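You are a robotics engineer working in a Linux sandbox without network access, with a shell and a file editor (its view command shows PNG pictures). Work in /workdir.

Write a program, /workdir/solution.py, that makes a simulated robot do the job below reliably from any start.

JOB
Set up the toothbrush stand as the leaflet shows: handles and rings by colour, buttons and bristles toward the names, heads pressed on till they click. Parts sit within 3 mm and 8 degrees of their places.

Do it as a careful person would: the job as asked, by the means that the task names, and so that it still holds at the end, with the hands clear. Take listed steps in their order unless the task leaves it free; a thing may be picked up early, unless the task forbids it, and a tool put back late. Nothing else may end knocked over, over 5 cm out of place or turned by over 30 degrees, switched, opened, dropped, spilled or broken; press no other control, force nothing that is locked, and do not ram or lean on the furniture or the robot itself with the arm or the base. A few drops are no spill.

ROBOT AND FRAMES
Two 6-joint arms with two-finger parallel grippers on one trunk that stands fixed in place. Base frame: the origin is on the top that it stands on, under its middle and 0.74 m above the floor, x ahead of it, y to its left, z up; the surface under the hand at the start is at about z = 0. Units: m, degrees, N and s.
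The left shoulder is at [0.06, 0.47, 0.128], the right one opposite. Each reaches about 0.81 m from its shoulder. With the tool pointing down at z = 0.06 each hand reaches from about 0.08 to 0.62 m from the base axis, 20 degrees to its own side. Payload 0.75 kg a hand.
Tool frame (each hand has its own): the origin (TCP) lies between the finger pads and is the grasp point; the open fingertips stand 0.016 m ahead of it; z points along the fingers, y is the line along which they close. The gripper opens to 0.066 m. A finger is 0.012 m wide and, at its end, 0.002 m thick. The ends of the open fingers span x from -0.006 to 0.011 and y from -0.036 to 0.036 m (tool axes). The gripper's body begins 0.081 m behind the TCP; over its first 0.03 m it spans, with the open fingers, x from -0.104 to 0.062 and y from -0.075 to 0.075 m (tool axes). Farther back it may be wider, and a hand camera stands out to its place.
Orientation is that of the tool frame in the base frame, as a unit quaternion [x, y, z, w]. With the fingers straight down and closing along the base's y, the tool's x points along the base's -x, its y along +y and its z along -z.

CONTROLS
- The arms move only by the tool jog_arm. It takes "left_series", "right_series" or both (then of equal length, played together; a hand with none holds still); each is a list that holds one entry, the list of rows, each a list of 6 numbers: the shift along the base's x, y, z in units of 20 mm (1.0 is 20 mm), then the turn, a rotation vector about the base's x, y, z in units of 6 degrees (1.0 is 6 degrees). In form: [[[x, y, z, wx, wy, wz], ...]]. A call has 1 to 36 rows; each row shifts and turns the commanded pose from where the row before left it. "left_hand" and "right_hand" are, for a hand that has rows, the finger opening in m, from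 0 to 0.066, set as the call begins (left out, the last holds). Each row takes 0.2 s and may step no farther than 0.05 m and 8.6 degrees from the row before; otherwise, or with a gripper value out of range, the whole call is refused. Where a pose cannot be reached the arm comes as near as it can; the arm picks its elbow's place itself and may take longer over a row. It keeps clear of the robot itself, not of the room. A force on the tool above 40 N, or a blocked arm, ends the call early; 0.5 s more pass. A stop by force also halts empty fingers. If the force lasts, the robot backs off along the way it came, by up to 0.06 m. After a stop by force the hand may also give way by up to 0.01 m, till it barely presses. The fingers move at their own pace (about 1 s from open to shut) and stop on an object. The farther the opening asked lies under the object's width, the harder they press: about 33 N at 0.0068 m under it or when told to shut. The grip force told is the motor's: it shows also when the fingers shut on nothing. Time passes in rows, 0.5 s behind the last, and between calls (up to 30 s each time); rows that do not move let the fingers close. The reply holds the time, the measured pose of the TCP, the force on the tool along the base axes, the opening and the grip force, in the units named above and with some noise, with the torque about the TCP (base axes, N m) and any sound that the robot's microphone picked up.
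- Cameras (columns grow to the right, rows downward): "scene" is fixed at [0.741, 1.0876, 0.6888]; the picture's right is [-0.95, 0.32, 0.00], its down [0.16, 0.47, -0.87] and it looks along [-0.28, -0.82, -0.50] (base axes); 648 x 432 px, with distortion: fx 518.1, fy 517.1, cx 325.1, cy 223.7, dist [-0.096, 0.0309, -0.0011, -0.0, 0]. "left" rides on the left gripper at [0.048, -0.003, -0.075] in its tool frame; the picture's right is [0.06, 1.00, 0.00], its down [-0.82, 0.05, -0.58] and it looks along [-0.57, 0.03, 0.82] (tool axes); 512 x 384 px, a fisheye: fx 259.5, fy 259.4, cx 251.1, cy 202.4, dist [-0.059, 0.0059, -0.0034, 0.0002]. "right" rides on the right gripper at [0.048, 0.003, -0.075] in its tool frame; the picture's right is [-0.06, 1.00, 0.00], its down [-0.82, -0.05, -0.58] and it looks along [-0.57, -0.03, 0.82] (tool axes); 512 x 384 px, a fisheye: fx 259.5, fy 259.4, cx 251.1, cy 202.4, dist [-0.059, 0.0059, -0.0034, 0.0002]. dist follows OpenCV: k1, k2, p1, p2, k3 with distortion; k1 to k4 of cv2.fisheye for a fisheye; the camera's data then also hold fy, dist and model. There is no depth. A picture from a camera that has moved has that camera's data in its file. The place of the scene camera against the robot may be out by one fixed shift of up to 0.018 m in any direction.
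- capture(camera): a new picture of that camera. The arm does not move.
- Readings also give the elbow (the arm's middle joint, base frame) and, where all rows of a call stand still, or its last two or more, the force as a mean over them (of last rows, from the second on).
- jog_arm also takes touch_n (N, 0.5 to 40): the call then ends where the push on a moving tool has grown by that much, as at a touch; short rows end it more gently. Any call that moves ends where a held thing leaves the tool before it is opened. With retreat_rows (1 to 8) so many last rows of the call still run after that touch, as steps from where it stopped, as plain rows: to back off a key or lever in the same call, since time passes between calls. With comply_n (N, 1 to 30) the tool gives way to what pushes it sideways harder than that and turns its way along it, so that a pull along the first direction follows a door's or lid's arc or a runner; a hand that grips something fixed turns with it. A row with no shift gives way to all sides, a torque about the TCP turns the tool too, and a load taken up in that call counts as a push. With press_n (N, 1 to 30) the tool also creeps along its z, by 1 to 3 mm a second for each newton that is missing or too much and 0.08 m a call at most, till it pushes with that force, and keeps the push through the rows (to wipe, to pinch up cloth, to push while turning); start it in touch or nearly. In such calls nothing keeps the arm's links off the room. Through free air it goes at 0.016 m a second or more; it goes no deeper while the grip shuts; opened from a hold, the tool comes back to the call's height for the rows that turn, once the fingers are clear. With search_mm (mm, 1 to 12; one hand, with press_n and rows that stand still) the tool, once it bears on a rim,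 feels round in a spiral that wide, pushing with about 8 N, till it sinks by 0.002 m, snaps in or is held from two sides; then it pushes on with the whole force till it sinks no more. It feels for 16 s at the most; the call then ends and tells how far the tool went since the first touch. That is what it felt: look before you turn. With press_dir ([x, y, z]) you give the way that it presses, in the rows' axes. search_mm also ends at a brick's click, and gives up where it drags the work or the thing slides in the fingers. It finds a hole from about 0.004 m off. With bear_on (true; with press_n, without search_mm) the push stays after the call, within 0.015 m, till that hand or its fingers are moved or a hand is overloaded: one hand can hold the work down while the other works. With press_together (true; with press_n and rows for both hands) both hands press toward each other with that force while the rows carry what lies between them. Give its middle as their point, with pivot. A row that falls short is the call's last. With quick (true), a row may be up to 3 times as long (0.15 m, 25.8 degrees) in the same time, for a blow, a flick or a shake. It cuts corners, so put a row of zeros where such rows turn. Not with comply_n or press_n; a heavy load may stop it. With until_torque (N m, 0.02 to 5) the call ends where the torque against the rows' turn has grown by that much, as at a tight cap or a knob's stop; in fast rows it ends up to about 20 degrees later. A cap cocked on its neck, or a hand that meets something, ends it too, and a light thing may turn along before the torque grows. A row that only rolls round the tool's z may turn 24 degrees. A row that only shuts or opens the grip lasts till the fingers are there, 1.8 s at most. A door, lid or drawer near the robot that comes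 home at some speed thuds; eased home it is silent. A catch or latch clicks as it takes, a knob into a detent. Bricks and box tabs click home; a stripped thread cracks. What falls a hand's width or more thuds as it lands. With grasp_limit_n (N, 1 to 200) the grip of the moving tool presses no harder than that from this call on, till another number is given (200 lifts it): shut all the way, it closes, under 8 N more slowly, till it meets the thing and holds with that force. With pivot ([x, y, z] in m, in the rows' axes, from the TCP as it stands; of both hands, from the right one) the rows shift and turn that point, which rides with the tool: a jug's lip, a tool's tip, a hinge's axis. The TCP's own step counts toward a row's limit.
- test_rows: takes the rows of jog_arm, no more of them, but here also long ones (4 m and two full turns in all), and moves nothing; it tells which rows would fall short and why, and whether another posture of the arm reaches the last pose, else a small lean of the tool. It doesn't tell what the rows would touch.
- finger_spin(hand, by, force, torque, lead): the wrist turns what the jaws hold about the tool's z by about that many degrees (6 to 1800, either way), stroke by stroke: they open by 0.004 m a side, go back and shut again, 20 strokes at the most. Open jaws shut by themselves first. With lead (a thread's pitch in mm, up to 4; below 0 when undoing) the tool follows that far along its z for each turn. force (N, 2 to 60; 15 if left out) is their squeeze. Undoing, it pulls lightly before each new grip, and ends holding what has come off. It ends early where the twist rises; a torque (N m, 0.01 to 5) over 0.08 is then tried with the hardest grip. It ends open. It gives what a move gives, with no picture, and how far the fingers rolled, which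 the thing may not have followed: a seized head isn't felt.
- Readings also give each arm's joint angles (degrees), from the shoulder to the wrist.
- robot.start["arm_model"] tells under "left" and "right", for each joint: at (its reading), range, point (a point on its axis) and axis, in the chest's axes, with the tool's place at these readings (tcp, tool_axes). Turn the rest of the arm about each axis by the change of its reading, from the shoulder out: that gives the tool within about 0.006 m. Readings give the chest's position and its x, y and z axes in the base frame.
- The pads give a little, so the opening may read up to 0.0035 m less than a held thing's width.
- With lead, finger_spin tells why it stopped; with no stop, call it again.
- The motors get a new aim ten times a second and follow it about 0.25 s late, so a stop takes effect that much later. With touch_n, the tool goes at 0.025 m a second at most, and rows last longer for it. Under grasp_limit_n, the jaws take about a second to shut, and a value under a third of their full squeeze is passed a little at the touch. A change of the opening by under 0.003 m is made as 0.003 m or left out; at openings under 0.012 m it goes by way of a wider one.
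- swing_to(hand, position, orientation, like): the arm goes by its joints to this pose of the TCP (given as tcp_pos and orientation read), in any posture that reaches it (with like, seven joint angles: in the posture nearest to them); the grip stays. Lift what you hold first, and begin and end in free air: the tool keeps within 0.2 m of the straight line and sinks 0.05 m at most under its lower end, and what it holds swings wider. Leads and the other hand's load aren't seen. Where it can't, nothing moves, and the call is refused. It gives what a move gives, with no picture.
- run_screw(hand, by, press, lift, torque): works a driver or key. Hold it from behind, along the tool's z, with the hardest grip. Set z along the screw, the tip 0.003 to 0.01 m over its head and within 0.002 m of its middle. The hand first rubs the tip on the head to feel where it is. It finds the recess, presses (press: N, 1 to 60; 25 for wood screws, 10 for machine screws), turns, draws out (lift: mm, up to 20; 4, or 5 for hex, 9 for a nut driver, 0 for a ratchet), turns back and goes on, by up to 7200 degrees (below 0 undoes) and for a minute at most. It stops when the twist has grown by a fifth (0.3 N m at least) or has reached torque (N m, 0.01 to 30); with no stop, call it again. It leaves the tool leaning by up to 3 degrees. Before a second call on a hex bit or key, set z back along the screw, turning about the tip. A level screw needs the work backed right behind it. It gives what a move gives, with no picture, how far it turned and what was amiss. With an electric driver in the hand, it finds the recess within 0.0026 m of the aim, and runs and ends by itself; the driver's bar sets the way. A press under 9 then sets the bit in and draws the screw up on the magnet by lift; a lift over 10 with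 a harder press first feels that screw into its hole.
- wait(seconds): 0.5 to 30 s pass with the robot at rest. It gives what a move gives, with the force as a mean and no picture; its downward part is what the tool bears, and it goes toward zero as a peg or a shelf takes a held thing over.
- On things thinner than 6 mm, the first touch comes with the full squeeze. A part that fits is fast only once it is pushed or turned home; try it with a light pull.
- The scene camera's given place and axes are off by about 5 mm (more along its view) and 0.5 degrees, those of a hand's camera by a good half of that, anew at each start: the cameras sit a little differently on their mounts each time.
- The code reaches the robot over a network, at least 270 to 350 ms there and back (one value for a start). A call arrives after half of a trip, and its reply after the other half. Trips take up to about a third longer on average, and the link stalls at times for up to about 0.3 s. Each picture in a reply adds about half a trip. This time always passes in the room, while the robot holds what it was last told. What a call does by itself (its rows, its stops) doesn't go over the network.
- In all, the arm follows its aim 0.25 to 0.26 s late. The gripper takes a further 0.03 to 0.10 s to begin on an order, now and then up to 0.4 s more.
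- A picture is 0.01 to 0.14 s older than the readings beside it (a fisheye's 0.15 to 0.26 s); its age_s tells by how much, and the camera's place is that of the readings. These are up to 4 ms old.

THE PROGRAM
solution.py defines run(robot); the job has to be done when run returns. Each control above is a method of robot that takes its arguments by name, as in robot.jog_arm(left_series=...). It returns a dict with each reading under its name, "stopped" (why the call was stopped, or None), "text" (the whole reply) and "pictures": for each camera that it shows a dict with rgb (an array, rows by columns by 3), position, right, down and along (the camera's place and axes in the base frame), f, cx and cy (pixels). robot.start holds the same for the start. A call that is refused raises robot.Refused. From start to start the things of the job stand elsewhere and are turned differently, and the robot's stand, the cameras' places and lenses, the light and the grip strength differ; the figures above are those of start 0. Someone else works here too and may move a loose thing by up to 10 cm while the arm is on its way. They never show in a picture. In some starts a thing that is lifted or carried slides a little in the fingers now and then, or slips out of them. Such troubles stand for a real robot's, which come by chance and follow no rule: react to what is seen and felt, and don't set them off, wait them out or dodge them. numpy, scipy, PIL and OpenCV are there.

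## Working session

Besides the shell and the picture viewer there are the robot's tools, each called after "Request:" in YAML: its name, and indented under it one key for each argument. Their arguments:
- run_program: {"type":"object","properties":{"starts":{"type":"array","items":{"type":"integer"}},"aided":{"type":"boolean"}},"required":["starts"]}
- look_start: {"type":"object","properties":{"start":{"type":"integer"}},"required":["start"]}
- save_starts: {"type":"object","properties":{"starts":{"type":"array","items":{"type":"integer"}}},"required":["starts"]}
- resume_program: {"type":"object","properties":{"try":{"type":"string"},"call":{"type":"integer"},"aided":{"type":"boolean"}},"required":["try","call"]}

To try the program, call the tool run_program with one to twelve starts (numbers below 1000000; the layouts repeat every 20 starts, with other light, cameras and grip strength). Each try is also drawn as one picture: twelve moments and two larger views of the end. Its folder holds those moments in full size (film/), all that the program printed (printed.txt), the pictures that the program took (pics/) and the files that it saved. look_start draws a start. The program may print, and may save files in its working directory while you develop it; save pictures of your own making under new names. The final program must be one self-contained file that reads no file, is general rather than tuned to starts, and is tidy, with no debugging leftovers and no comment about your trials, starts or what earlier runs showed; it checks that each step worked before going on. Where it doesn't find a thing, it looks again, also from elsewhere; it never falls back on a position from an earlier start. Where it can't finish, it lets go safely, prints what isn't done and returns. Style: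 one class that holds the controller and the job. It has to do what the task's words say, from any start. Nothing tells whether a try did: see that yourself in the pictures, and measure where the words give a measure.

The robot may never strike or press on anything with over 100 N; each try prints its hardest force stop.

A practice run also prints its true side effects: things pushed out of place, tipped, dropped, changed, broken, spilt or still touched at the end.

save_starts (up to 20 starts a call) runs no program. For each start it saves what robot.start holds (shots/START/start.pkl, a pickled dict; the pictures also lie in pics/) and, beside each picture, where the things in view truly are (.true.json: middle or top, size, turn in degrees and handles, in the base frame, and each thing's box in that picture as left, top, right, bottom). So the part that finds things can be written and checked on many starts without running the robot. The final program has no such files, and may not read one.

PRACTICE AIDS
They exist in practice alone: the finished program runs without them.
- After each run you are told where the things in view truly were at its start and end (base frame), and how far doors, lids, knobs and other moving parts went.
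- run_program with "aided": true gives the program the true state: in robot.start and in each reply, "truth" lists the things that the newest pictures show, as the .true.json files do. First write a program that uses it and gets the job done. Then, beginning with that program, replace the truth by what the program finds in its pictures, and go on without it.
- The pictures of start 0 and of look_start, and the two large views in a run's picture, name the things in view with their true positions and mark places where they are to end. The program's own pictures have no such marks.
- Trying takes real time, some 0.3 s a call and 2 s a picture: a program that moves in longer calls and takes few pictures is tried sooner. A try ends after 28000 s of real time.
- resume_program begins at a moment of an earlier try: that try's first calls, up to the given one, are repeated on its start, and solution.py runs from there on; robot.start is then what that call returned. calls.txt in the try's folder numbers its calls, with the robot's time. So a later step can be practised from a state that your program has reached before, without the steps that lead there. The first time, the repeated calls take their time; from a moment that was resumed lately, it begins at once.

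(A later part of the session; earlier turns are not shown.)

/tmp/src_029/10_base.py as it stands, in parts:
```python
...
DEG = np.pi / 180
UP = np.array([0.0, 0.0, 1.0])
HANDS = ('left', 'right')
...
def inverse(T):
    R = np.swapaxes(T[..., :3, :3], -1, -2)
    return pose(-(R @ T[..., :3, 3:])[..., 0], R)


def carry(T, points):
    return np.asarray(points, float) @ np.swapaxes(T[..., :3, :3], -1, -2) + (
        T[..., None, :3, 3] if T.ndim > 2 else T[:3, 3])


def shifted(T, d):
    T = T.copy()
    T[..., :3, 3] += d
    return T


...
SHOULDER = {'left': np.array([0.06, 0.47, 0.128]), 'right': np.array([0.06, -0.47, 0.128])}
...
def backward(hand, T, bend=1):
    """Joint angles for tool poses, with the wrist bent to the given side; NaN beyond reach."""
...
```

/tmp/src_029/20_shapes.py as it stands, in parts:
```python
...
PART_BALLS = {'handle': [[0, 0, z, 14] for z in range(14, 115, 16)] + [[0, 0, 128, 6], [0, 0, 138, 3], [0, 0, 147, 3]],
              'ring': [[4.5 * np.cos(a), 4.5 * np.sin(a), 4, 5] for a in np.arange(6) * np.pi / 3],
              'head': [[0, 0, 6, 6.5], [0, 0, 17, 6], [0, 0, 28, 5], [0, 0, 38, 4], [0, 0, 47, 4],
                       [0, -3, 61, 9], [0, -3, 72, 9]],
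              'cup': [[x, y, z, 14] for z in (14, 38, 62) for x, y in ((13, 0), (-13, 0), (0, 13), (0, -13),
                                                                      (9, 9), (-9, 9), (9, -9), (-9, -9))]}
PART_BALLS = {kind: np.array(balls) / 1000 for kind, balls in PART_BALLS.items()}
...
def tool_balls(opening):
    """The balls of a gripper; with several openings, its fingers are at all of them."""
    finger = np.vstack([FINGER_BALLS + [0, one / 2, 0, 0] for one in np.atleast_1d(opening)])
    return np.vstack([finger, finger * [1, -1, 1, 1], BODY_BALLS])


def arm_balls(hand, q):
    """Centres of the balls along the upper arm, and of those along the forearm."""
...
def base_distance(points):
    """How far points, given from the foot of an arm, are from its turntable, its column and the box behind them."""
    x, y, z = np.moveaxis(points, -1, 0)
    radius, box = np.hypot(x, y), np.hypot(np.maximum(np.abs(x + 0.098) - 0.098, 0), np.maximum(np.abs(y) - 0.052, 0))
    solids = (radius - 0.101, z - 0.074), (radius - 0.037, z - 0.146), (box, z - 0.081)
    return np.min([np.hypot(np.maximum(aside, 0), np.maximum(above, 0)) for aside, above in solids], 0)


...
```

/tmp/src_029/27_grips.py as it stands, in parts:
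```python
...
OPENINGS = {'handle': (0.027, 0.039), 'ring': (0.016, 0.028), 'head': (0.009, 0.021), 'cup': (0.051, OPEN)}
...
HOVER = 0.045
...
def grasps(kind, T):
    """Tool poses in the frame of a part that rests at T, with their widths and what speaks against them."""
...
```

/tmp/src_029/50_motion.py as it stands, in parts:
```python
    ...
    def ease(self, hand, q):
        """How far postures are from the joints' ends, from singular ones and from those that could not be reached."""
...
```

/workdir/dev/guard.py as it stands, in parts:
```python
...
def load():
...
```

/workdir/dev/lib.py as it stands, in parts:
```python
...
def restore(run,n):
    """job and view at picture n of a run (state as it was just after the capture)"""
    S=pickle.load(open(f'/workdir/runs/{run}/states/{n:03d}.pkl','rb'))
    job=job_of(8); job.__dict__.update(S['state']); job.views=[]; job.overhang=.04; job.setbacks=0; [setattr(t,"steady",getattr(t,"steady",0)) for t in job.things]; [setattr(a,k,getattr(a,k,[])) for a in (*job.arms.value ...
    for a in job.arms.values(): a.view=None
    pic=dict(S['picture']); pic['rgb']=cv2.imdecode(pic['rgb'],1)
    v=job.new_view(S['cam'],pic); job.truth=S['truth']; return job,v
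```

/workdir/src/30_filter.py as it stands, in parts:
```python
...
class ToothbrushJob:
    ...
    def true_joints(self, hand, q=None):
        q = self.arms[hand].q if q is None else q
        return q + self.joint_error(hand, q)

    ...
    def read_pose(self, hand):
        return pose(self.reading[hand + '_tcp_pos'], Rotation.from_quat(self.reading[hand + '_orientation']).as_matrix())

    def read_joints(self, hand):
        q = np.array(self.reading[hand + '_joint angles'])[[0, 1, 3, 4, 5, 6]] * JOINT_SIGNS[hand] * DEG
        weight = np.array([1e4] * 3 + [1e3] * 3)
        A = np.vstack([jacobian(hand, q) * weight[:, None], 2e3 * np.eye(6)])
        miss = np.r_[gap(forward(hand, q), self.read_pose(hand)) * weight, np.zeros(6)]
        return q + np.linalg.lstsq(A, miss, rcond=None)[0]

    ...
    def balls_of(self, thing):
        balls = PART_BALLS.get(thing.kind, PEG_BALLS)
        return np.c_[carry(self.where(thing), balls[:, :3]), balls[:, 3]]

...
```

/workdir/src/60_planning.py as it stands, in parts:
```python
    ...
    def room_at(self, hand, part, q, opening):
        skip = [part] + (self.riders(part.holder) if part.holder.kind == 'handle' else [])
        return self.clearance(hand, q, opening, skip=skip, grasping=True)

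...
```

```bash
cd /workdir && (sed -n 144,234p runs/030_start177/trace.txt | grep -v "^ *[0-9]* touch F0" | cut -c1-200); echo ......; sed -n 496,532p runs/030_start177/trace.txt | cut -c1-220
```

```text
   #66 l bloc:F thand:F bhand:F(0.73,1.00,0.78,100,4)e[3,4,1]y10 bhand:-42~7.2
   #67 l bloc:F bhand:F(0.70,1.00,0.76,91,5)e[4,4,1]y8 bhand:-5~6.7
   in_place bhand False [233.3  -3.3   0.1  31.4] 2 e[4,4,1]y8
   plan bhand right final pitch 15 w 0.028 worth 1.50
206 [448s] pick bhand 
   #68 r stan:F(0.40,1.00,1.00,91,0)e[3,3,0]y1 bloc:T thand:F bhand:F(0.64,0.84,0.89,117,5)e[3,4,1]y8
   #69 r stan:F(0.25,1.00,1.00,60,0)e[3,3,0]y1 bloc:T thand:F bhand:F(0.68,0.87,0.87,128,3)e[3,4,1]y8 thand:+1~2.2
   #70 r bloc:F thand:F bhand:F(0.73,0.86,0.94,147,2)e[3,4,1]y8 thand:-0~2.0
   shut 0.0264 30.9
   #71 r stan:F(0.25,1.00,1.00,69,1)e[3,3,0]y1 bloc:T thand:F bhand*:F(0.81,0.76,0.94,153,2)e[4,6,0]y7q0.83/0.00 thand:+1~2.1
   plan bhand* right final pitch 15 w None worth 1.10
222 [471s] fit_in bhand* 
   #72 r stan:F(0.36,0.99,1.00,113,3)e[3,3,0]y1 bloc:F bhand*:F(0.68,0.60,0.87,141,0)e[4,4,0]y8t15/15q0.83/0.00
   #73 r stan:F(0.38,0.99,0.93,111,8)e[2,3,0]y1 bloc:F bhand*:F(0.65,0.67,0.87,142,2)e[4,5,-1]y7q0.78/0.00
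227 [482s] feel_in bhand* 
   #74 r stan:F(0.37,0.99,1.00,110,3)e[2,3,0]y1 bloc:F bhand*:F(0.71,0.62,0.90,147,0)e[4,4,0]y7q0.80/0.00
236 [495s] press_home bhand*  
236 [495s] let_go bhand*   stan
   #75 r stan:F(0.37,0.99,1.00,87,5)e[2,3,0]y1 bloc:F bhand:F phand:F
240 [501s] study bhand
   #76 r stan:F(0.33,1.00,0.98,110,0)e[2,3,0]y1 bloc:T thand:F bhand:F(0.34,0.82,0.70,45,18)e[3,3,0]y3 phand:F yhand:F bhand:-5~1.7 phand:+1~3.4 yhand:+2~5.4 thand:+8~6.4
   in_place bhand False [ 0.4 -0.1  0.1 -5.3] 3 e[3,3,0]y3
   plan bhand right final pitch 15 w 0.028 worth 1.50
243 [507s] pick bhand 
   #77 r stan:F(0.45,0.99,1.00,121,4)e[2,3,0]y1 boar:T bloc:F bhand:F(0.32,0.69,0.91,116,6)e[3,3,0]y3 phand:F
   #78 r stan:F(0.41,0.93,0.97,106,8)e[2,3,0]y1 bloc:F bhand:F(0.50,0.74,0.88,126,3)e[3,3,0]y3 phand:F
   #79 r stan:F(0.37,0.95,0.86,89,3)e[2,3,0]y1 bloc:F bhand:F(0.66,0.82,0.91,140,4)e[3,3,0]y3
   shut 0.0267 31.1
   #80 r stan:F(0.35,0.94,0.93,100,6)e[2,3,0]y1 bloc:F bhand*:F(0.47,0.77,0.88,113,3)e[3,4,0]y3q0.73/0.00
   plan bhand* right final pitch 14 w None worth 1.10
255 [523s] fit_in bhand* 
256 [525s] press_home bhand*  
256 [525s] let_go bhand*   stan
   #81 r stan:F(0.38,0.99,1.00,93,6)e[2,3,0]y1 bloc:F bhand:F phand:F
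260 [530s] study bhand
   #82 r stan:F(0.37,1.00,1.00,116,0)e[2,3,0]y1 bloc:F bhand:F(0.41,0.78,0.84,76,17)e[3,4,0]y2 phand:F yhand:F bhand:-1~2.1 phand:+4~4.3 yhand:-0~5.7
   in_place bhand True [ 0.4 -0.5  0.2 -1.8] 3 e[3,4,0]y2
263 [536s] put_aside bhand
263 [536s] bring thand
263 [536s] study thand
   in_place thand False [151.2  -4.    0.2   2.5] 3 e[3,3,1]y2
   plan thand right final pitch 15 w 0.028 worth 1.50
263 [537s] pick thand 
   #83 r stan:F(0.31,1.00,1.00,74,2)e[2,3,0]y1 leaf:T bloc:F thand:F(0.68,0.74,0.85,111,8)e[3,4,1]y2
   #84 r stan:F(0.24,1.00,1.00,61,2)e[2,3,0]y1 bloc:F thand:F(0.73,0.82,0.87,129,3)e[3,4,1]y2
   #85 r bloc:T thand:F(0.73,0.86,0.84,133,2)e[3,4,1]y2
   shut 0.0267 30.3
   #86 r stan:F(0.23,1.00,1.00,62,1)e[2,3,0]y1 bloc:T thand*:F(0.81,0.76,0.87,141,1)e[3,4,1]y1q0.83/0.00
   plan thand* right final pitch 14 w None worth 1.10
277 [558s] fit_in thand* 
   #87 r stan:F(0.25,0.90,0.90,74,1)e[2,3,0]y1 leaf:T bloc:F thand*:F(0.68,0.83,0.82,134,0)e[3,4,0]y2t9/9q0.75/0.00
   #88 r stan:F(0.27,0.97,0.78,60,2)e[2,3,0]y1 bloc:F thand*:F()e[3,4,0]y11q0.60/0.85
   #89 l stan:F(0.22,1.00,0.92,84,10)e[2,3,0]y1 bloc:F thand*:F(0.60,1.00,0.91,86,11)e[3,2,1]y11q0.89/0.00 bhand:F phand:F
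287 [592s] feel_in thand* 
   #90 r stan:F(0.25,0.95,1.00,75,2)e[2,3,0]y1 bloc:F thand*:F(0.67,0.68,0.90,147,3)e[3,4,1]y11q0.84/0.00
295 [605s] press_home thand*  
295 [605s] let_go thand*   stan
   #91 r stan:F(0.22,0.97,1.00,57,1)e[2,3,0]y1 bloc:F thand:F bhand:F
299 [611s] study thand
   #92 r stan:F(0.38,1.00,0.99,96,2)e[3,3,0]y1 bloc:T thand:F(0.21,0.99,0.70,33,12)e[3,3,-1]y12 bhand:F phand:F bhand:+2~4.2 phand:+0~5.6
   #93 r stan:F(0.48,0.99,0.99,137,2)e[3,3,0]y1 boar:T bloc:T thand:F(0.57,0.69,0.70,97,9)e[3,3,0]y3 bhand:F phand:F yhand:F thand:-11~1.8 bhand:-1~2.8 phand:+4~5.1 yhand:-2~6.0
   in_place thand False [ 0.6 -0.3  0.4 -9. ] 3 e[3,3,0]y3
   plan thand right final pitch 15 w 0.028 worth 1.50
304 [625s] pick thand 
   #94 r stan:F(0.23,0.97,1.00,60,7)e[2,3,0]y1 leaf:T bloc:F thand:F(0.36,0.86,0.81,105,8)e[3,3,0]y3 bhand:F
   #95 r bloc:F thand:F(0.60,0.80,0.83,119,2)e[3,3,0]y3 bhand:F
   #96 r bloc:F thand:F(0.65,0.82,0.79,123,3)e[3,3,0]y3 bhand:F
   shut 0.0255 31.1
   #97 r bloc:F thand*:F(0.43,0.82,0.88,110,2)e[4,4,0]y2q0.76/0.00
   plan thand* right final pitch 13 w None worth 1.10
319 [644s] fit_in thand* 
320 [646s] press_home thand*  
320 [646s] let_go thand*   stan
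   #98 r boar:T bloc:F thand:F bhand:F
324 [651s] study thand
   #99 r stan:F(0.41,0.99,0.96,87,6)e[3,3,0]y0 boar:F thand:F(0.27,0.91,0.77,43,12)e[2,4,0]y1 bhand:F phand:F thand:-3~2.1 bhand:+0~3.6 phand:+5~5.7
   in_place thand True [ 0.2 -0.8  0.4 -2.7] 3 e[2,4,0]y1
......
   in_place head2 False [ 416.6 -126.2    0.4   -2.6] 2 e[-1,4,0]y-1
   plan head2 left relay [ 0.31 -0.17] pitch 40 w 0.011 worth 0.44
674 [1574s] pick head2 
   #202 l boar:F head2:F(0.94,0.19)e[-1,4,0]y-0 head3:F head2:+2~2.0
   #203 l boar:F head2:F(0.85,0.95,0.74,79,0)e[-1,4,0]y-0 head3:F
   #204 l boar:F head2:F(0.89,0.99,0.70,94,6)e[-1,4,0]y-0 head3:F
   shut 0.0099 31.5
   #205 l boar:F head2*:F(0.82,0.92,0.86,92,2)e[-1,3,0]y1q0.74/0.00
   plan head2* left relay [ 0.32 -0.15] pitch 38 w None worth 0.31
686 [1595s] set_down head2* 
   #206 l thand:F bhand:F bring:F head2*:F(0.72,0.99,0.93,100,2)e[3,1,-2]y2q0.77/0.00
   #207 r leaf:T thand:F tring:F head2*:F(0.48,1.00,0.91,70,3)e[2,2,0]y2q0.89/0.00 thand:-2~4.8
   #208 l bhand:F head2*:H()e[3,2,-1]y1
698 [1631s] let_go head2*  
   shut 0.0108 4.5
   #209 l bloc:F thand:F bhand:F head2:F
703 [1638s] study head2
   #210 r bloc:T bhand:F head2:F(0.96,0.61)e[3,3,0]y1 head2:-0~2.0
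   in_place head2 False [  78.1 -139.2    0.1  -72.5] 3 e[3,3,0]y1
   plan head2 right final pitch 20 w 0.011 worth 1.43
707 [1647s] pick head2 
   #211 r bloc:F thand:F bhand:F bring:F head2:F(0.94,0.40)e[3,3,0]y2 head2:+1~2.0
   #212 r bloc:T thand:F bhand:F bring:F head2:F(0.89,0.26)e[3,2,0]y2 head2:-0~2.0
   #213 r bloc:T bhand:F head2:F(0.76,0.17)e[3,2,0]y1 head2:-3~2.0
SETBACK 719 something is in the right hand's way
719 [1671s] recover
720 [1673s] bring head2
720 [1673s] study head2
   in_place head2 False [  78.7 -139.2    0.1  -72.7] 3 e[3,2,0]y1
   plan head2 right final pitch 20 w 0.011 worth 1.56
720 [1673s] pick head2 
   #214 r bloc:F thand:F bhand:F bring:F head2:F(0.92,0.49)e[3,2,0]y1 head2:+0~2.0
   #215 r bloc:T thand:F bhand:F bring:F head2:F(0.84,0.25)e[3,2,0]y1 head2:-2~2.0
   #216 r bloc:T bhand:F head2:F(0.79,0.19)e[3,2,0]y0 head2:-6~2.0
SETBACK 732 something is in the right hand's way
732 [1696s] recover
733 [1698s] bring head2
```

```bash
cd /workdir && cat dev/lib.py dev/calls.py /tmp/v.py; cat > /tmp/yawline.py <<'EOF'
import pickle,sys
run=sys.argv[1]
L=pickle.load(open(f'/workdir/runs/{run}/log.pkl','rb'))
last={}
for i,(name,kw,r,tag) in enumerate(L):
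    for t in r.get('truth',[]):
        if 'handle' in t['name'] and 'block' not in t['name'] and t['foot_top_z'][0]>0.008 and t['foot_top_z'][0]<0.012:
            k=t['name'].split()[0]
            if abs(t['yaw']-last.get(k,999))>0.9:
                print(i+1,k,t['yaw'],t['tilt'],end=' | '); last[k]=t['yaw']
print()
EOF
python3 /tmp/yawline.py 030_start177; python3 dev/calls.py 030_start177 707 722
```

```text
import os,sys,pickle,json,glob,time
import numpy as np
_src=''.join(open(f).read() for f in sorted(glob.glob('/workdir/src/*.py')))+open('/workdir/dev/aid.py').read().replace("open('trace.txt', 'w')","sys.stdout")
_f='/tmp/_sol%d.py'%(hash(_src)%1000*0+os.getpid()%4); open(_f,'w').write(_src)
exec(compile(_src,_f,'exec'))
def start_of(i): return pickle.load(open(f'/workdir/shots/{i}/start.pkl','rb'))
def truth_of(i,cams=('scene','left','right')):
    out=[]
    for c in cams:
        for t in json.load(open(f'/workdir/shots/{i}/pics/000_{c}.true.json'))['things']:
            if not any(t['name']==o['name'] and t['centre']==o['centre'] for o in out): out.append(t)
    return out
def job_of(i):
    class R: start=start_of(i); Refused=Exception
    return ToothbrushJob(R)
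def save(path,img): cv2.imwrite(path,np.clip(img,0,255).astype(np.uint8)[...,::-1])
def tile(ims,c):
    h=max(i.shape[0] for i in ims); w=max(i.shape[1] for i in ims)
    ims=[np.pad(i,((0,h-i.shape[0]),(0,w-i.shape[1]),(0,0))) for i in ims]
    ims+= [np.zeros_like(ims[0])]*(-len(ims)%c)
    return np.vstack([np.hstack(ims[k:k+c]) for k in range(0,len(ims),c)])
def label(im,s):
    im=np.ascontiguousarray(np.clip(im,0,255).astype(np.uint8)); cv2.putText(im,str(s),(3,13),0,.45,(255,255,0),1,cv2.LINE_AA); return im
def shot_view(s):
    v=Record(name=s['cam'],image=s['image'].astype(np.float32),T=s['T'],focal=s['focal'],centre=s['centre'],dist=s['dist'],fisheye=s['fisheye'])
    v.blocked=np.zeros(v.image.shape[:2],np.uint8); v.depth=v.blocked+9.; return v
def zoom(v,c,half,z,pts=()):
    x0,y0=int(c[0]-half[0]),int(c[1]-half[1])
    M=np.array([[z,0,-x0*z+(z-1)/2],[0,z,-y0*z+(z-1)/2]],float)
    im=cv2.warpAffine(np.clip(v.image,0,255).astype(np.uint8),M,(int(2*half[0]*z),int(2*half[1]*z)),flags=cv2.INTER_CUBIC)
    for uv,col in pts:
        for p in np.reshape(uv,(-1,2)):
            q=M@np.r_[p,1]
            if np.abs(q).max()<5000: cv2.circle(im,(int(q[0]*8),int(q[1]*8)),8,col,-1,cv2.LINE_AA,3)
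    return im
def outline_px(v,kind,T,px=2.5):
    eye=carry(inverse(T),v.T[:3,3]); return project(v,carry(T,outline(kind,eye,px*np.linalg.norm(eye)/v.focal[0])[0]))
def rect(v,T,half,z0,z1,res,grid=.005,facing=None):
    eye=carry(inverse(T),v.T[:3,3]); b=np.arctan2(eye[1],eye[0]) if facing is None else facing; side=np.array([-np.sin(b),np.cos(b),0])
    u=np.arange(-half,half,res); z=np.arange(z1,z0,-res)
    im=sample(v.image,project(v,carry(T,u[None,:,None]*side+z[:,None,None]*UP))); im=np.ascontiguousarray(np.clip(im*255/np.percentile(im,99.5),0,255).astype(np.uint8))
    for k in np.arange(np.ceil(z0/grid),z1/grid):
        r=int(round((z1-k*grid)/res)); im[min(r,len(im)-1),::4]=(255,0,0)
        if k%2==0: cv2.putText(im,'%d'%round(k*grid*1e3),(0,r),0,.4,(255,255,0))
    for k in np.arange(-2,3): 
        c=int(round((half+k*grid)/res))
        if 0<=c<im.shape[1]: im[::4,c]=(255,0,0)
    return im
def shots(run): return pickle.load(open(f'/workdir/runs/{run}/log.pkl','rb'))['shots']
def fake_job(s):
    """a job whose arm stands as in this shot, with exact camera"""
    job=job_of(8); h=s['cam']; a=job.arms[h]; a.q=backward(h,s['tool']); a.opening=s['opening']; a.mount=inverse(s['tool'])@s['T']
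    job.arms[HANDS[h=='left']].q=PARKED; job.covariance*=1e-3; T=s['T']
    v=job.new_view(h,dict(rgb=s['image'],position=T[:3,3],right=T[:3,0],down=T[:3,1],along=T[:3,2],f=s['focal'][0],fy=s['focal'][1],cx=s['centre'][0],cy=s['centre'][1],dist=s['dist'],model='fisheye'))
    return job,v
def kind_name(n): return n.split()[-1]
RECS=sorted(glob.glob('/workdir/runs/01[46]_start*/rec.pkl'))
def merged(lists):
    out=[]
    for L in lists:
        for t in L:
            if kind_of(t) and not any(t['name']==o['name'] and np.linalg.norm(np.subtract(t['centre'],o['centre']))<.01 for o in out): out.append(t)
    return out
def layout_truth(i):
    L=[truth_of(k) for k in (i%20,i%20+40)]
    for f in RECS:
        if int(f.split('start')[1].split('/')[0])%20==i%20: d=pickle.load(open(f,'rb')); L+=[x['truth'] for x in d['rec']]
    return merged(L)
def rec_job(f):
    d=pickle.load(open(f,'rb'))
    class R: start=d['start']; Refused=Exception
    return ToothbrushJob(R),d['rec']
def replay(job,x):
    for h,(q,o) in x['stances'].items(): job.arms[h].q,job.arms[h].opening=q,o
    return job.new_view(x['cam'],x['picture'])
LT=pickle.load(open('/workdir/dev/layouts.pkl','rb'))
def true_things(i):
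    j=job_of(8); j.things=[]; from_truth(j,LT[i%20]); return j.things
def err(t,T,i):
    c=carry(T,[0,0,LENGTH.get(t.kind,0)/2]); L=[o for o in true_things(i) if o.name==t.name]
    if not L: return 'tilt %.0f at %s (no truth)'%(tilt_of(T)/DEG,c.round(3))
    o=min(L,key=lambda o:np.linalg.norm((o.T[:3,3]-c)[:2])); y=wrap(yaw_of(T)-yaw_of(o.T))
    if t.kind in('block','board'): y=wrap(2*y)/2
    return '%.0fmm'%(np.linalg.norm((o.T[:3,3]-c)[:2])*1e3)+(' y%.0f'%(y/DEG) if t.kind not in PROFILES else ' t%.0f'%(tilt_of(T)/DEG)*int(tilt_of(T)>0))
def draw_things(job,v,z=1):
    pts=[]
    for t in job.things:
        if t.lost: continue
        if t.kind=='leaflet': pts.append((project(v,carry(t.T,np.vstack([stroke(a,b,.01)[0] for a,b in zip(LEAFLET,np.roll(LEAFLET,1,0))]))),(255,0,0)))
        else: pts.append((outline_px(v,t.kind,job.where(t),4),(255,0,0) if t.kind in SLABS else (0,255,0)))
    h,w=v.image.shape[:2]; return zoom(v,(w/2,h/2),(w/2,h/2),z,pts)
def restore(run,n):
    """job and view at picture n of a run (state as it was just after the capture)"""
    S=pickle.load(open(f'/workdir/runs/{run}/states/{n:03d}.pkl','rb'))
    job=job_of(8); job.__dict__.update(S['state']); job.views=[]; job.overhang=.04; job.setbacks=0; [setattr(t,"steady",getattr(t,"steady",0)) for t in job.things]; [setattr(a,k,getattr(a,k,[])) for a in (*job.arms.values(),job.scene) for k in ("trail","barred","blues")]; [setattr(t,k,getattr(t,k,False)) for t in job.things for k in ("excused","unsure","tries")]
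    for a in job.arms.values(): a.view=None
    pic=dict(S['picture']); pic['rgb']=cv2.imdecode(pic['rgb'],1)
    v=job.new_view(S['cam'],pic); job.truth=S['truth']; return job,v
import pickle,sys,numpy as np
L=pickle.load(open(f'/workdir/runs/{sys.argv[1]}/log.pkl','rb'))
for i in range(int(sys.argv[2])-1,int(sys.argv[3])):
    n,kw,r,_=L[i]
    if n!='jog_arm': print(i+1,n,kw.get('camera','')); continue
    h='left' if 'left_series' in kw else 'right'; rows=np.array(kw[h+'_series'][0])
    extra=[l[:230] for l in r['text'].split('\n') if not l.startswith(('clock','left_','right_','chest','left joints allow','right joints allow','stops so far', 'hardest press'))]
    print(i+1,h[0],len(rows),r[h+'_tcp_pos'],np.array(r[h+'_joint angles'])[[0,1,3,4,5,6]].round().astype(int),r[h+'_ft_force'],r[h+'_gripper_width'],*extra)
import sys; exec(open('/workdir/dev/lib.py').read())
run=sys.argv[1]; ims=[]
for n in sys.argv[2:]:
    job,v=restore(run,int(n)); ims.append(label(draw_things(job,v,1),n))
save('/tmp/v.png',tile(ims,min(3,len(ims))))
90 yellow 87.0 1 | 135 pink 83.0 1 | 161 pink 86.0 0 | 236 blue 80.0 0 | 256 blue 85.0 1 | 294 teal 77.0 1 | 320 teal 86.0 1 | 322 teal 85.0 0 | 368 yellow 88.0 2 | 605 yellow 89.0 1 | 615 yellow 90.0 1 | 741 blue 84.0 1 | 745 blue 85.0 1 | 746 blue 84.0 0 | 755 blue 85.0 1 | 757 blue 84.0 1 | 758 blue 85.0 1 | 770 blue 86.0 1 | 772 blue 85.0 0 | 780 blue 84.0 1 | 847 teal 86.0 0 | 848 teal 85.0 1 | 853 teal 84.0 1 | 855 teal 85.0 0 | 872 blue 85.0 1 | 874 blue 84.0 1 | 885 blue 83.0 0 | 886 blue 82.0 0 | 896 blue 81.0 0 | 898 blue 79.0 2 | 900 blue 80.0 1 | 911 blue 81.0 1 | 915 blue 80.0 1 | 938 blue 78.0 1 | 944 blue 79.0 0 | 951 blue 80.0 1 | 952 blue 79.0 1 | 963 blue 78.0 1 | 968 blue 79.0 0 | 974 blue 78.0 0 | 977 blue 79.0 0 | 
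707 capture right
708 r 6 [0.2896, -0.2204, 0.0773] [ 30   8 116  33  68  74] [0.8, -0.4, 1.8] 0.0303
709 r 26 [0.3219, -0.1531, 0.1684] [ 59  20  77 -18  98 133] [1.3, 1.5, 3.5] 0.0303
710 capture right
711 r 6 [0.3246, -0.1561, 0.1216] [ 58  21  84 -18  89 135] [0.8, 1.2, 2.5] 0.0303
712 capture right
713 r 11 [0.3254, -0.1556, 0.0894] [ 58  24  87 -18  84 136] [0.4, 2.2, 3.3] 0.0303
714 capture right
715 r 6 [0.3255, -0.1551, 0.0827] [ 58  24  87 -18  84 137] [-2.3, -3.2, 3.8] 0.0303
716 r 5 [0.3268, -0.1551, 0.0825] [ 58  25  87 -18  84 138] [-3.5, -4.9, 7.0] 0.0303
717 r 5 [0.3272, -0.1541, 0.0825] [ 58  25  87 -18  84 138] [-3.4, -5.7, 8.2] 0.0303
718 r 5 [0.3269, -0.1545, 0.0829] [ 58  25  87 -18  84 137] [-2.3, -3.3, 9.4] 0.0303
719 r 5 [0.3267, -0.1549, 0.0828] [ 58  25  87 -18  84 137] [-3.0, -4.0, 10.2] 0.0303
720 r 5 [0.3268, -0.1544, 0.1133] [ 58  23  84 -18  89 136] [0.1, 0.5, -3.7] 0.0303
721 r 6 [0.3268, -0.1544, 0.1133] [ 58  23  84 -18  89 136] [0.3, 0.2, -3.3] 0.0303
722 r 6 [0.3244, -0.1552, 0.1678] [ 58  20  77 -18  98 133] [-0.3, 0.6, -3.9] 0.0303
```

```bash
cd /workdir && cat > /tmp/c1.py <<'EOF'
exec(open('/workdir/dev/lib.py').read())
import pickle
run='030_start177'
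job,v=restore(run,213)
L=pickle.load(open(f'/workdir/runs/{run}/log.pkl','rb'))
job.reading=L[717][2]; h='right'
job.arms[h].q=job.read_joints(h)
tool=job.tool(h); print(tool.round(3))
tb=tool_balls(job.arms[h].opening); P=carry(tool,tb[:,:3])
for t in job.things:
    if t.kind in PART_BALLS:
        B=job.balls_of(t); d=np.linalg.norm(P[:,None]-B[:,:3],axis=2)-tb[:,3:4]-B[:,3]
        i,j=np.unravel_index(d.argmin(),d.shape)
        if d.min()<.04: print(t.name,t.T[:3,3].round(3),'d',d.min().round(4),'toolball',tb[i]*1e3,'partball in tool',(carry(inverse(tool),B[j,:3])*1e3).round(),B[j,3])
for t in job.heads[:2]:
    print(t.holder.name,(carry(inverse(tool)@t.T,np.array([[0,0,0],[0,0,.04],[0,0,.08],[0,-.011,.08]]))*1e3).round())
for t in job.handles:
    print(t.name,(carry(inverse(tool)@t.T,np.array([[0,0,0.1],[0,0,.118],[0,0,.148]]))*1e3).round().tolist())
up,fo=arm_balls(h,job.true_joints(h))
print(fo.round(3))
EOF
OMP_NUM_THREADS=1 python3 /tmp/c1.py; ls runs/030_start177/ runs/030_start177/film; OMP_NUM_THREADS=1 python3 /tmp/v.py 030_start177 210 211 213
```

```text
[[-0.254  0.962  0.102  0.324]
 [ 0.9    0.274 -0.34  -0.15 ]
 [-0.355  0.005 -0.935  0.081]
 [ 0.     0.     0.     1.   ]]
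teal handle [ 0.384 -0.159  0.011] d 0.0111 toolball [-12.    33.15 -44.    12.  ] partball in tool [-37.  55. -28.] 0.014
blue handle [ 0.385 -0.104  0.011] d 0.0005 toolball [-10.  57. -97.  20.] partball in tool [ -1.  72. -81.] 0.003
pink handle [ 0.386 -0.047  0.01 ] d 0.0268 toolball [ 10.  57. -97.  20.] partball in tool [  49.   87. -100.] 0.003
teal ring [ 0.384 -0.159  0.129] d 0.0148 toolball [-14.    37.15 -62.    16.  ] partball in tool [-38.  52. -40.] 0.005
blue ring [ 0.385 -0.104  0.129] d 0.01 toolball [ 14.    37.15 -60.    16.  ] partball in tool [  7.  67. -57.] 0.005
pink ring [ 0.386 -0.048  0.128] d 0.0325 toolball [ 10.  57. -97.  20.] partball in tool [ 54.  86. -75.] 0.005
head [ 0.386 -0.048  0.138] d 0.0237 toolball [ 10.  57. -97.  20.] partball in tool [  46.   88. -107.] 0.005
head [ 0.323 -0.151 -0.   ] d 0.0045 toolball [  0.4  -17.15  13.5    2.  ] partball in tool [ 0. -2. 10.] 0.009
yellow handle [[ 106.  103. -101.]
 [  91.  103. -138.]
 [  76.  103. -175.]
 [  73.  114. -174.]]
pink handle [[  56.   87.  -81.]
 [  42.   88. -119.]
 [  28.   88. -156.]
 [  25.   99. -155.]]
teal handle [[-33.0, 55.0, -19.0], [-40.0, 55.0, -36.0], [-50.0, 56.0, -64.0]]
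blue handle [[16.0, 72.0, -37.0], [9.0, 72.0, -54.0], [-1.0, 72.0, -82.0]]
pink handle [[66.0, 87.0, -56.0], [60.0, 87.0, -72.0], [49.0, 87.0, -101.0]]
yellow handle [[115.0, 103.0, -75.0], [109.0, 103.0, -92.0], [98.0, 103.0, -120.0]]
[[ 0.181 -0.335  0.376]
 [ 0.13  -0.303  0.376]
 [ 0.197 -0.29   0.358]
 [ 0.163 -0.268  0.358]
 [ 0.205 -0.24   0.34 ]
 [ 0.23  -0.2    0.322]
 [ 0.255 -0.161  0.304]
 [ 0.28  -0.121  0.286]]
runs/030_start177/:
calls.txt
film
film.png
log.pkl
pics
printed.txt
solution.py
states
trace.txt

runs/030_start177/film:
00_0s.png
01_63s.png
02_161s.png
03_277s.png
04_445s.png
05_695s.png
06_1117s.png
07_1397s.png
08_1724s.png
09_2120s.png
10_2622s.png
11_3189s.png
```

View /workdir/runs/030_start177/film.png

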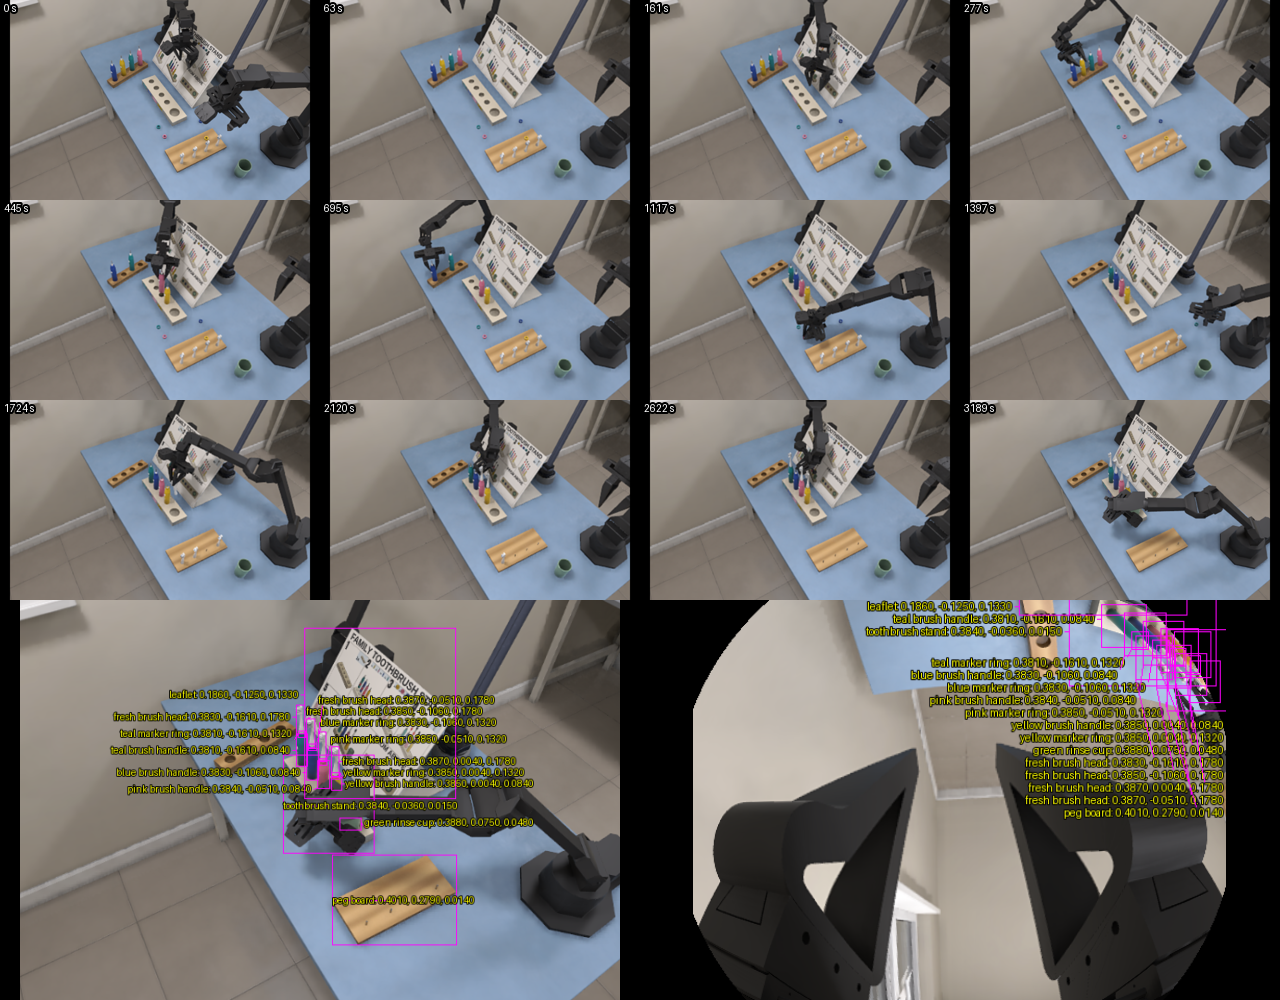

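```bash
cd /workdir && python3 dev/calls.py 030_start171 466 497; python3 - <<'EOF'
import pickle
L=pickle.load(open('/workdir/runs/030_start171/log.pkl','rb'))
for i in range(470,498):
    r=L[i][2]
    for t in r.get('truth',[]):
        if 'head' in t['name'] and abs(t['centre'][1]+.15)<.06: print(i+1,t['centre'],t['yaw'],t['tilt'],t['foot_top_z'])
EOF
OMP_NUM_THREADS=1 python3 /tmp/v.py 030_start171 142 143 144 145 147 148
```

```text
466 capture right
467 r 11 [0.0269, -0.3216, 0.0874] [145  -9 145 -31  85 -25] [-3.7, -0.6, 5.0] 0.0299
468 capture right
469 r 6 [0.0275, -0.3171, 0.0802] [144  -7 145 -32  83 -24] [1.6, 2.4, 12.6] 0.0289
470 r 5 [0.0249, -0.316, 0.0759] [144  -6 144 -32  82 -23] [2.3, 7.1, 6.6] 0.0282
471 r 3 [0.0249, -0.3169, 0.0757] [144  -6 144 -31  82 -24] [-0.3, 9.8, -2.9] 0.0277
472 r 3 [0.0247, -0.3173, 0.0757] [144  -6 144 -31  82 -24] [-1.5, 12.1, -4.0] 0.0275
473 r 3 [0.0246, -0.3175, 0.0757] [144  -6 144 -31  82 -24] [0.7, 8.2, 4.0] 0.0276
474 r 6 [0.0245, -0.3229, 0.0745] [144  -6 144 -30  82 -24] [0.3, 1.3, 1.2] 0.01
475 r 15 [0.0257, -0.3277, 0.1172] [143 -14 141 -28  92 -29] [-0.1, -0.8, -4.5] 0.01
476 capture right
477 r 36 [0.0495, -0.1748, 0.1134] [ 79 -17 135  26  49  62] [-0.4, -5.2, -1.4] 0.0099
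478 r 32 [0.2653, -0.1529, 0.1087] [ 48 -10 140  74  18  84] [0.3, 0.8, 3.6] 0.0099
479 capture right
480 l 36 [0.167, -0.0634, 0.3417] [ 85  20  49 -18  79  18] [-0.9, 11.3, -8.3] 0.0299
481 l 12 [0.1726, -0.1468, 0.1397] [ 85  35  63 -22  51  29] [-1.2, -2.1, 2.9] 0.0299
482 capture left
483 l 36 [0.3778, 0.3669, 0.4382] [ 20 -14  69  -3  94   6] [5.0, -3.7, 7.2] 0.0299
484 l 13 [0.3178, 0.4715, 0.4477] [ -2 -25  75   2  99   2] [2.5, -2.4, 6.0] 0.0299
485 r 12 [0.2618, -0.149, 0.0735] [ 48  -4 140  83  19  71] [-1.3, -1.3, 1.1] 0.0099
486 capture right
487 r 6 [0.2607, -0.1507, 0.0653] [ 48  -2 140  82  19  71] [0.8, -0.7, 2.2] 0.0099
488 r 5 [0.2608, -0.1504, 0.0656] [ 48  -2 140  82  19  72] [2.2, 2.9, 0.9] 0.0099
489 r 5 [0.2605, -0.1499, 0.0659] [ 48  -2 140  83  19  71] [2.8, 3.8, 0.1] 0.0099
490 r 5 [0.2613, -0.1503, 0.0655] [ 48  -2 140  83  19  71] [1.8, 1.7, -1.3] 0.0099
491 r 7 [0.2607, -0.1497, 0.0627] [ 48  -2 140  85  19  69] [-4.4, -6.3, 10.2] 0.0099
492 r 3 [0.2608, -0.1499, 0.063] [ 48  -2 140  84  19  70] [2.2, 2.1, -0.5] 0.0099
493 r 6 [0.2613, -0.1498, 0.063] [ 48  -2 140  84  19  69] [2.7, 2.2, 1.3] 0.0108
494 r 6 [0.2592, -0.1492, 0.0629] [ 48  -2 140  84  20  70] [0.7, 1.5, 0.0] 0.0298
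495 r 15 [0.2608, -0.1477, 0.1071] [ 48  -9 137  62  22  94] [-0.3, -0.3, -5.0] 0.0298
496 capture right
497 r 16 [0.2244, -0.1708, 0.083] [ 56 -13 142  35  17 143] [0.5, 1.2, 2.6] 0.0298
477 [0.06, -0.178, 0.089] 87.0 31 [0.05, 0.129]
478 [0.274, -0.146, 0.085] -14.0 2 [0.045, 0.125]
479 [0.274, -0.146, 0.085] -14.0 2 [0.045, 0.125]
480 [0.274, -0.146, 0.085] -14.0 2 [0.045, 0.125]
481 [0.274, -0.146, 0.085] -14.0 2 [0.045, 0.125]
482 [0.274, -0.146, 0.085] -14.0 2 [0.045, 0.125]
483 [0.274, -0.146, 0.085] -14.0 2 [0.045, 0.125]
484 [0.274, -0.146, 0.085] -14.0 2 [0.045, 0.125]
485 [0.271, -0.142, 0.051] -11.0 1 [0.011, 0.091]
486 [0.271, -0.142, 0.051] -11.0 1 [0.011, 0.091]
487 [0.27, -0.145, 0.043] -10.0 2 [0.002, 0.083]
488 [0.27, -0.144, 0.043] -11.0 2 [0.002, 0.083]
489 [0.27, -0.144, 0.043] -10.0 2 [0.003, 0.084]
490 [0.27, -0.144, 0.043] -11.0 2 [0.003, 0.083]
491 [0.27, -0.143, 0.04] -10.0 2 [0.0, 0.081]
492 [0.27, -0.144, 0.04] -10.0 2 [0.0, 0.081]
493 [0.271, -0.143, 0.041] -10.0 2 [0.0, 0.081]
494 [0.209, -0.184, 0.006] -112.0 91 [-0.001, 0.014]
495 [0.209, -0.184, 0.006] -112.0 91 [-0.001, 0.014]
496 [0.209, -0.184, 0.006] -112.0 91 [-0.001, 0.014]
497 [0.209, -0.184, 0.006] -112.0 91 [-0.001, 0.014]
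498 [0.209, -0.184, 0.006] -112.0 91 [-0.001, 0.014]
```

View /tmp/v.png

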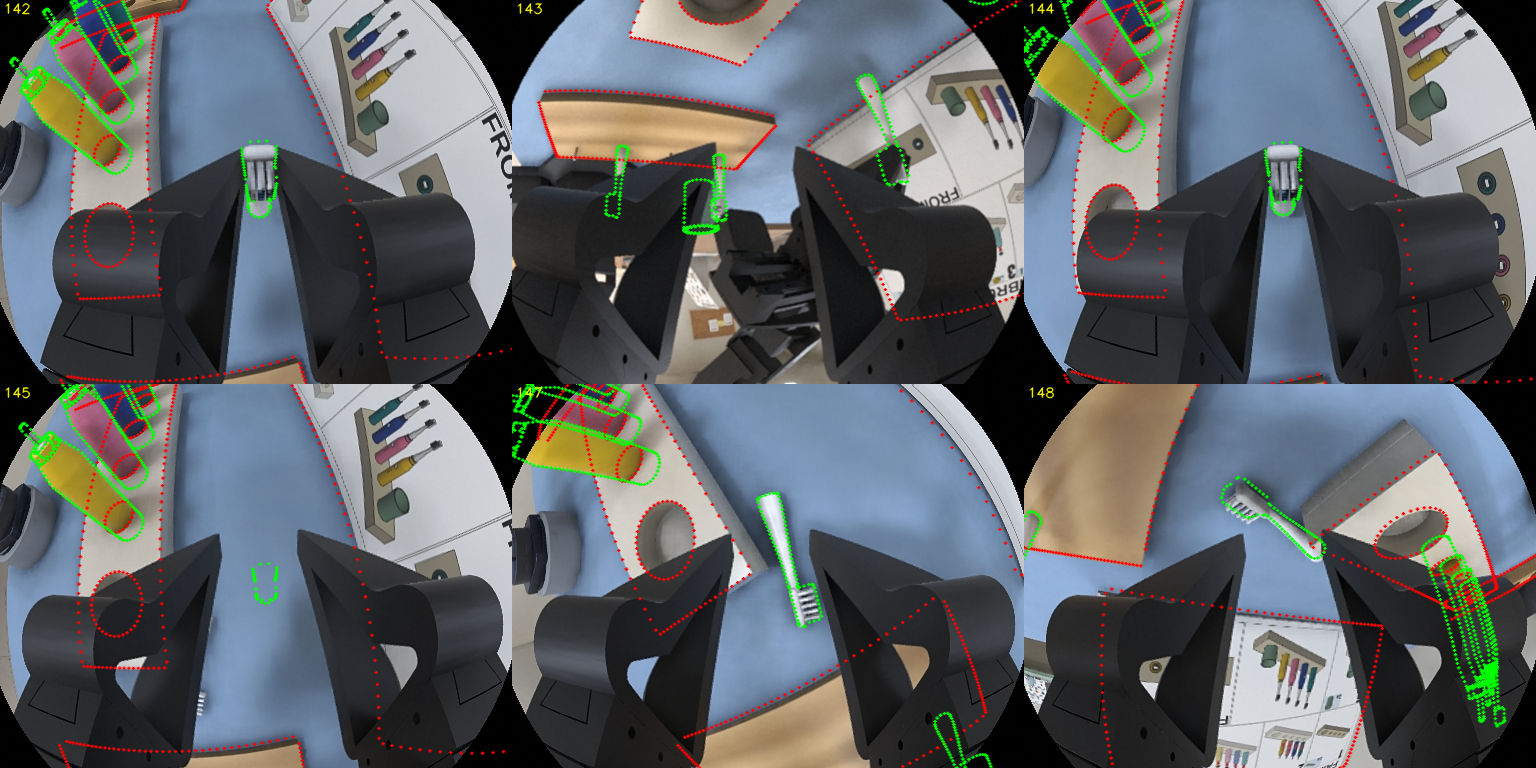

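```bash
cd /workdir && cat > /tmp/c2.py <<'EOF'
exec(open('/workdir/dev/lib.py').read())
import pickle
run='030_start171'
job,v=restore(run,140)
L=pickle.load(open(f'/workdir/runs/{run}/log.pkl','rb'))
h='right'
for c in (467,469,470,472):
    job.reading=L[c-1][2]; job.arms[h].q=job.read_joints(h)
    tool=job.tool(h); tb=tool_balls(0.030); P=carry(tool,tb[:,:3])
    d=base_distance(P-SHOULDER[h]*[1,1,0])-tb[:,3]
    R=carry(job.read_pose(h),tb[:,:3]); dr=base_distance(R-SHOULDER[h]*[1,1,0])-tb[:,3]
    print(c,tool[:3,3].round(4),'true base gap',d.min().round(4),tb[d.argmin()]*1e3,P[d.argmin()].round(3),'read',dr.min().round(4))
job,v=restore(run,148)
for t in job.things: t.failures=0
part=job.heads[1]; print(part.T.round(3))
G,w,ag=grasps('head',part.T)
for hand in HANDS:
    T=part.T@G; q=backward(hand,T); qa=backward(hand,shifted(T,HOVER*UP))
    e=np.minimum(job.ease(hand,q),job.ease(hand,qa))
    room=job.room_at(hand,part,q,OPENINGS['head'])
    print(hand,(e/DEG).round(),(room*1e3).round(1),sep='\n')
print(T[:,:3,2].round(2).tolist())
EOF
OMP_NUM_THREADS=1 python3 /tmp/c2.py; grep -l "t9[01]/9[01]" runs/0*/trace.txt | xargs grep -c "in_place head.*t9[01]/9[01]" | grep -v ":0"
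```

```text
467 [ 0.0374 -0.3377  0.0925] true base gap 0.0161 [ 0.4 17.  13.5  2. ] [ 0.048 -0.355  0.084] read 0.0276
469 [ 0.0382 -0.3333  0.0857] true base gap 0.016 [-3.  21.  -2.   4.5] [ 0.035 -0.354  0.085] read 0.028
470 [ 0.0358 -0.332   0.0813] true base gap 0.0157 [-3.  21.  -2.   4.5] [ 0.032 -0.353  0.08 ] read 0.0284
472 [ 0.0354 -0.3333  0.081 ] true base gap 0.0146 [-3.  21.  -2.   4.5] [ 0.032 -0.354  0.08 ] read 0.0276
[[ 0.251 -0.885 -0.391  0.213]
 [-0.127  0.371 -0.92  -0.147]
 [ 0.96   0.281 -0.019  0.006]
 [ 0.     0.     0.     1.   ]]
left
[-57. -57. -57. -57. -57. -57. -57. -57. -57. -57. -57. -57. -57. -57. -57. -57.]
[-1000. -1000. -1000. -1000. -1000. -1000. -1000. -1000. -1000. -1000. -1000. -1000. -1000. -1000. -1000. -1000.]
right
[ 29.  10. -12. -10. -37. -44. -49. -54. -52. -48. -42. -36.  -9. -13.  -8.  -9.]
[  -6.8   -7.7   -8.4   -6.9 -177.9 -210.1 -230.2 -236.9 -236.7 -231.8 -213.3 -182.5  -14.2   -7.    -8.3   -7. ]
[[0.01, 0.02, -1.0], [0.11, 0.26, -0.96], [0.2, 0.48, -0.86], [0.28, 0.66, -0.69], [0.27, 0.64, 0.72], [0.19, 0.44, 0.88], [0.09, 0.22, 0.97], [-0.01, -0.02, 1.0], [-0.01, -0.02, 1.0], [0.09, 0.22, 0.97], [0.19, 0.44, 0.88], [0.27, 0.64, 0.72], [0.28, 0.66, -0.69], [0.2, 0.48, -0.86], [0.11, 0.26, -0.96], [0.01, 0.02, -1.0]]
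runs/018_start20/trace.txt:4
runs/023_start85/trace.txt:2
runs/027_start129/trace.txt:1
runs/030_start171/trace.txt:16
```

```bash
cd /workdir && OMP_NUM_THREADS=1 python3 /tmp/v.py 030_start171 136 137 138 139 140 141
```

```text
(no output)
```

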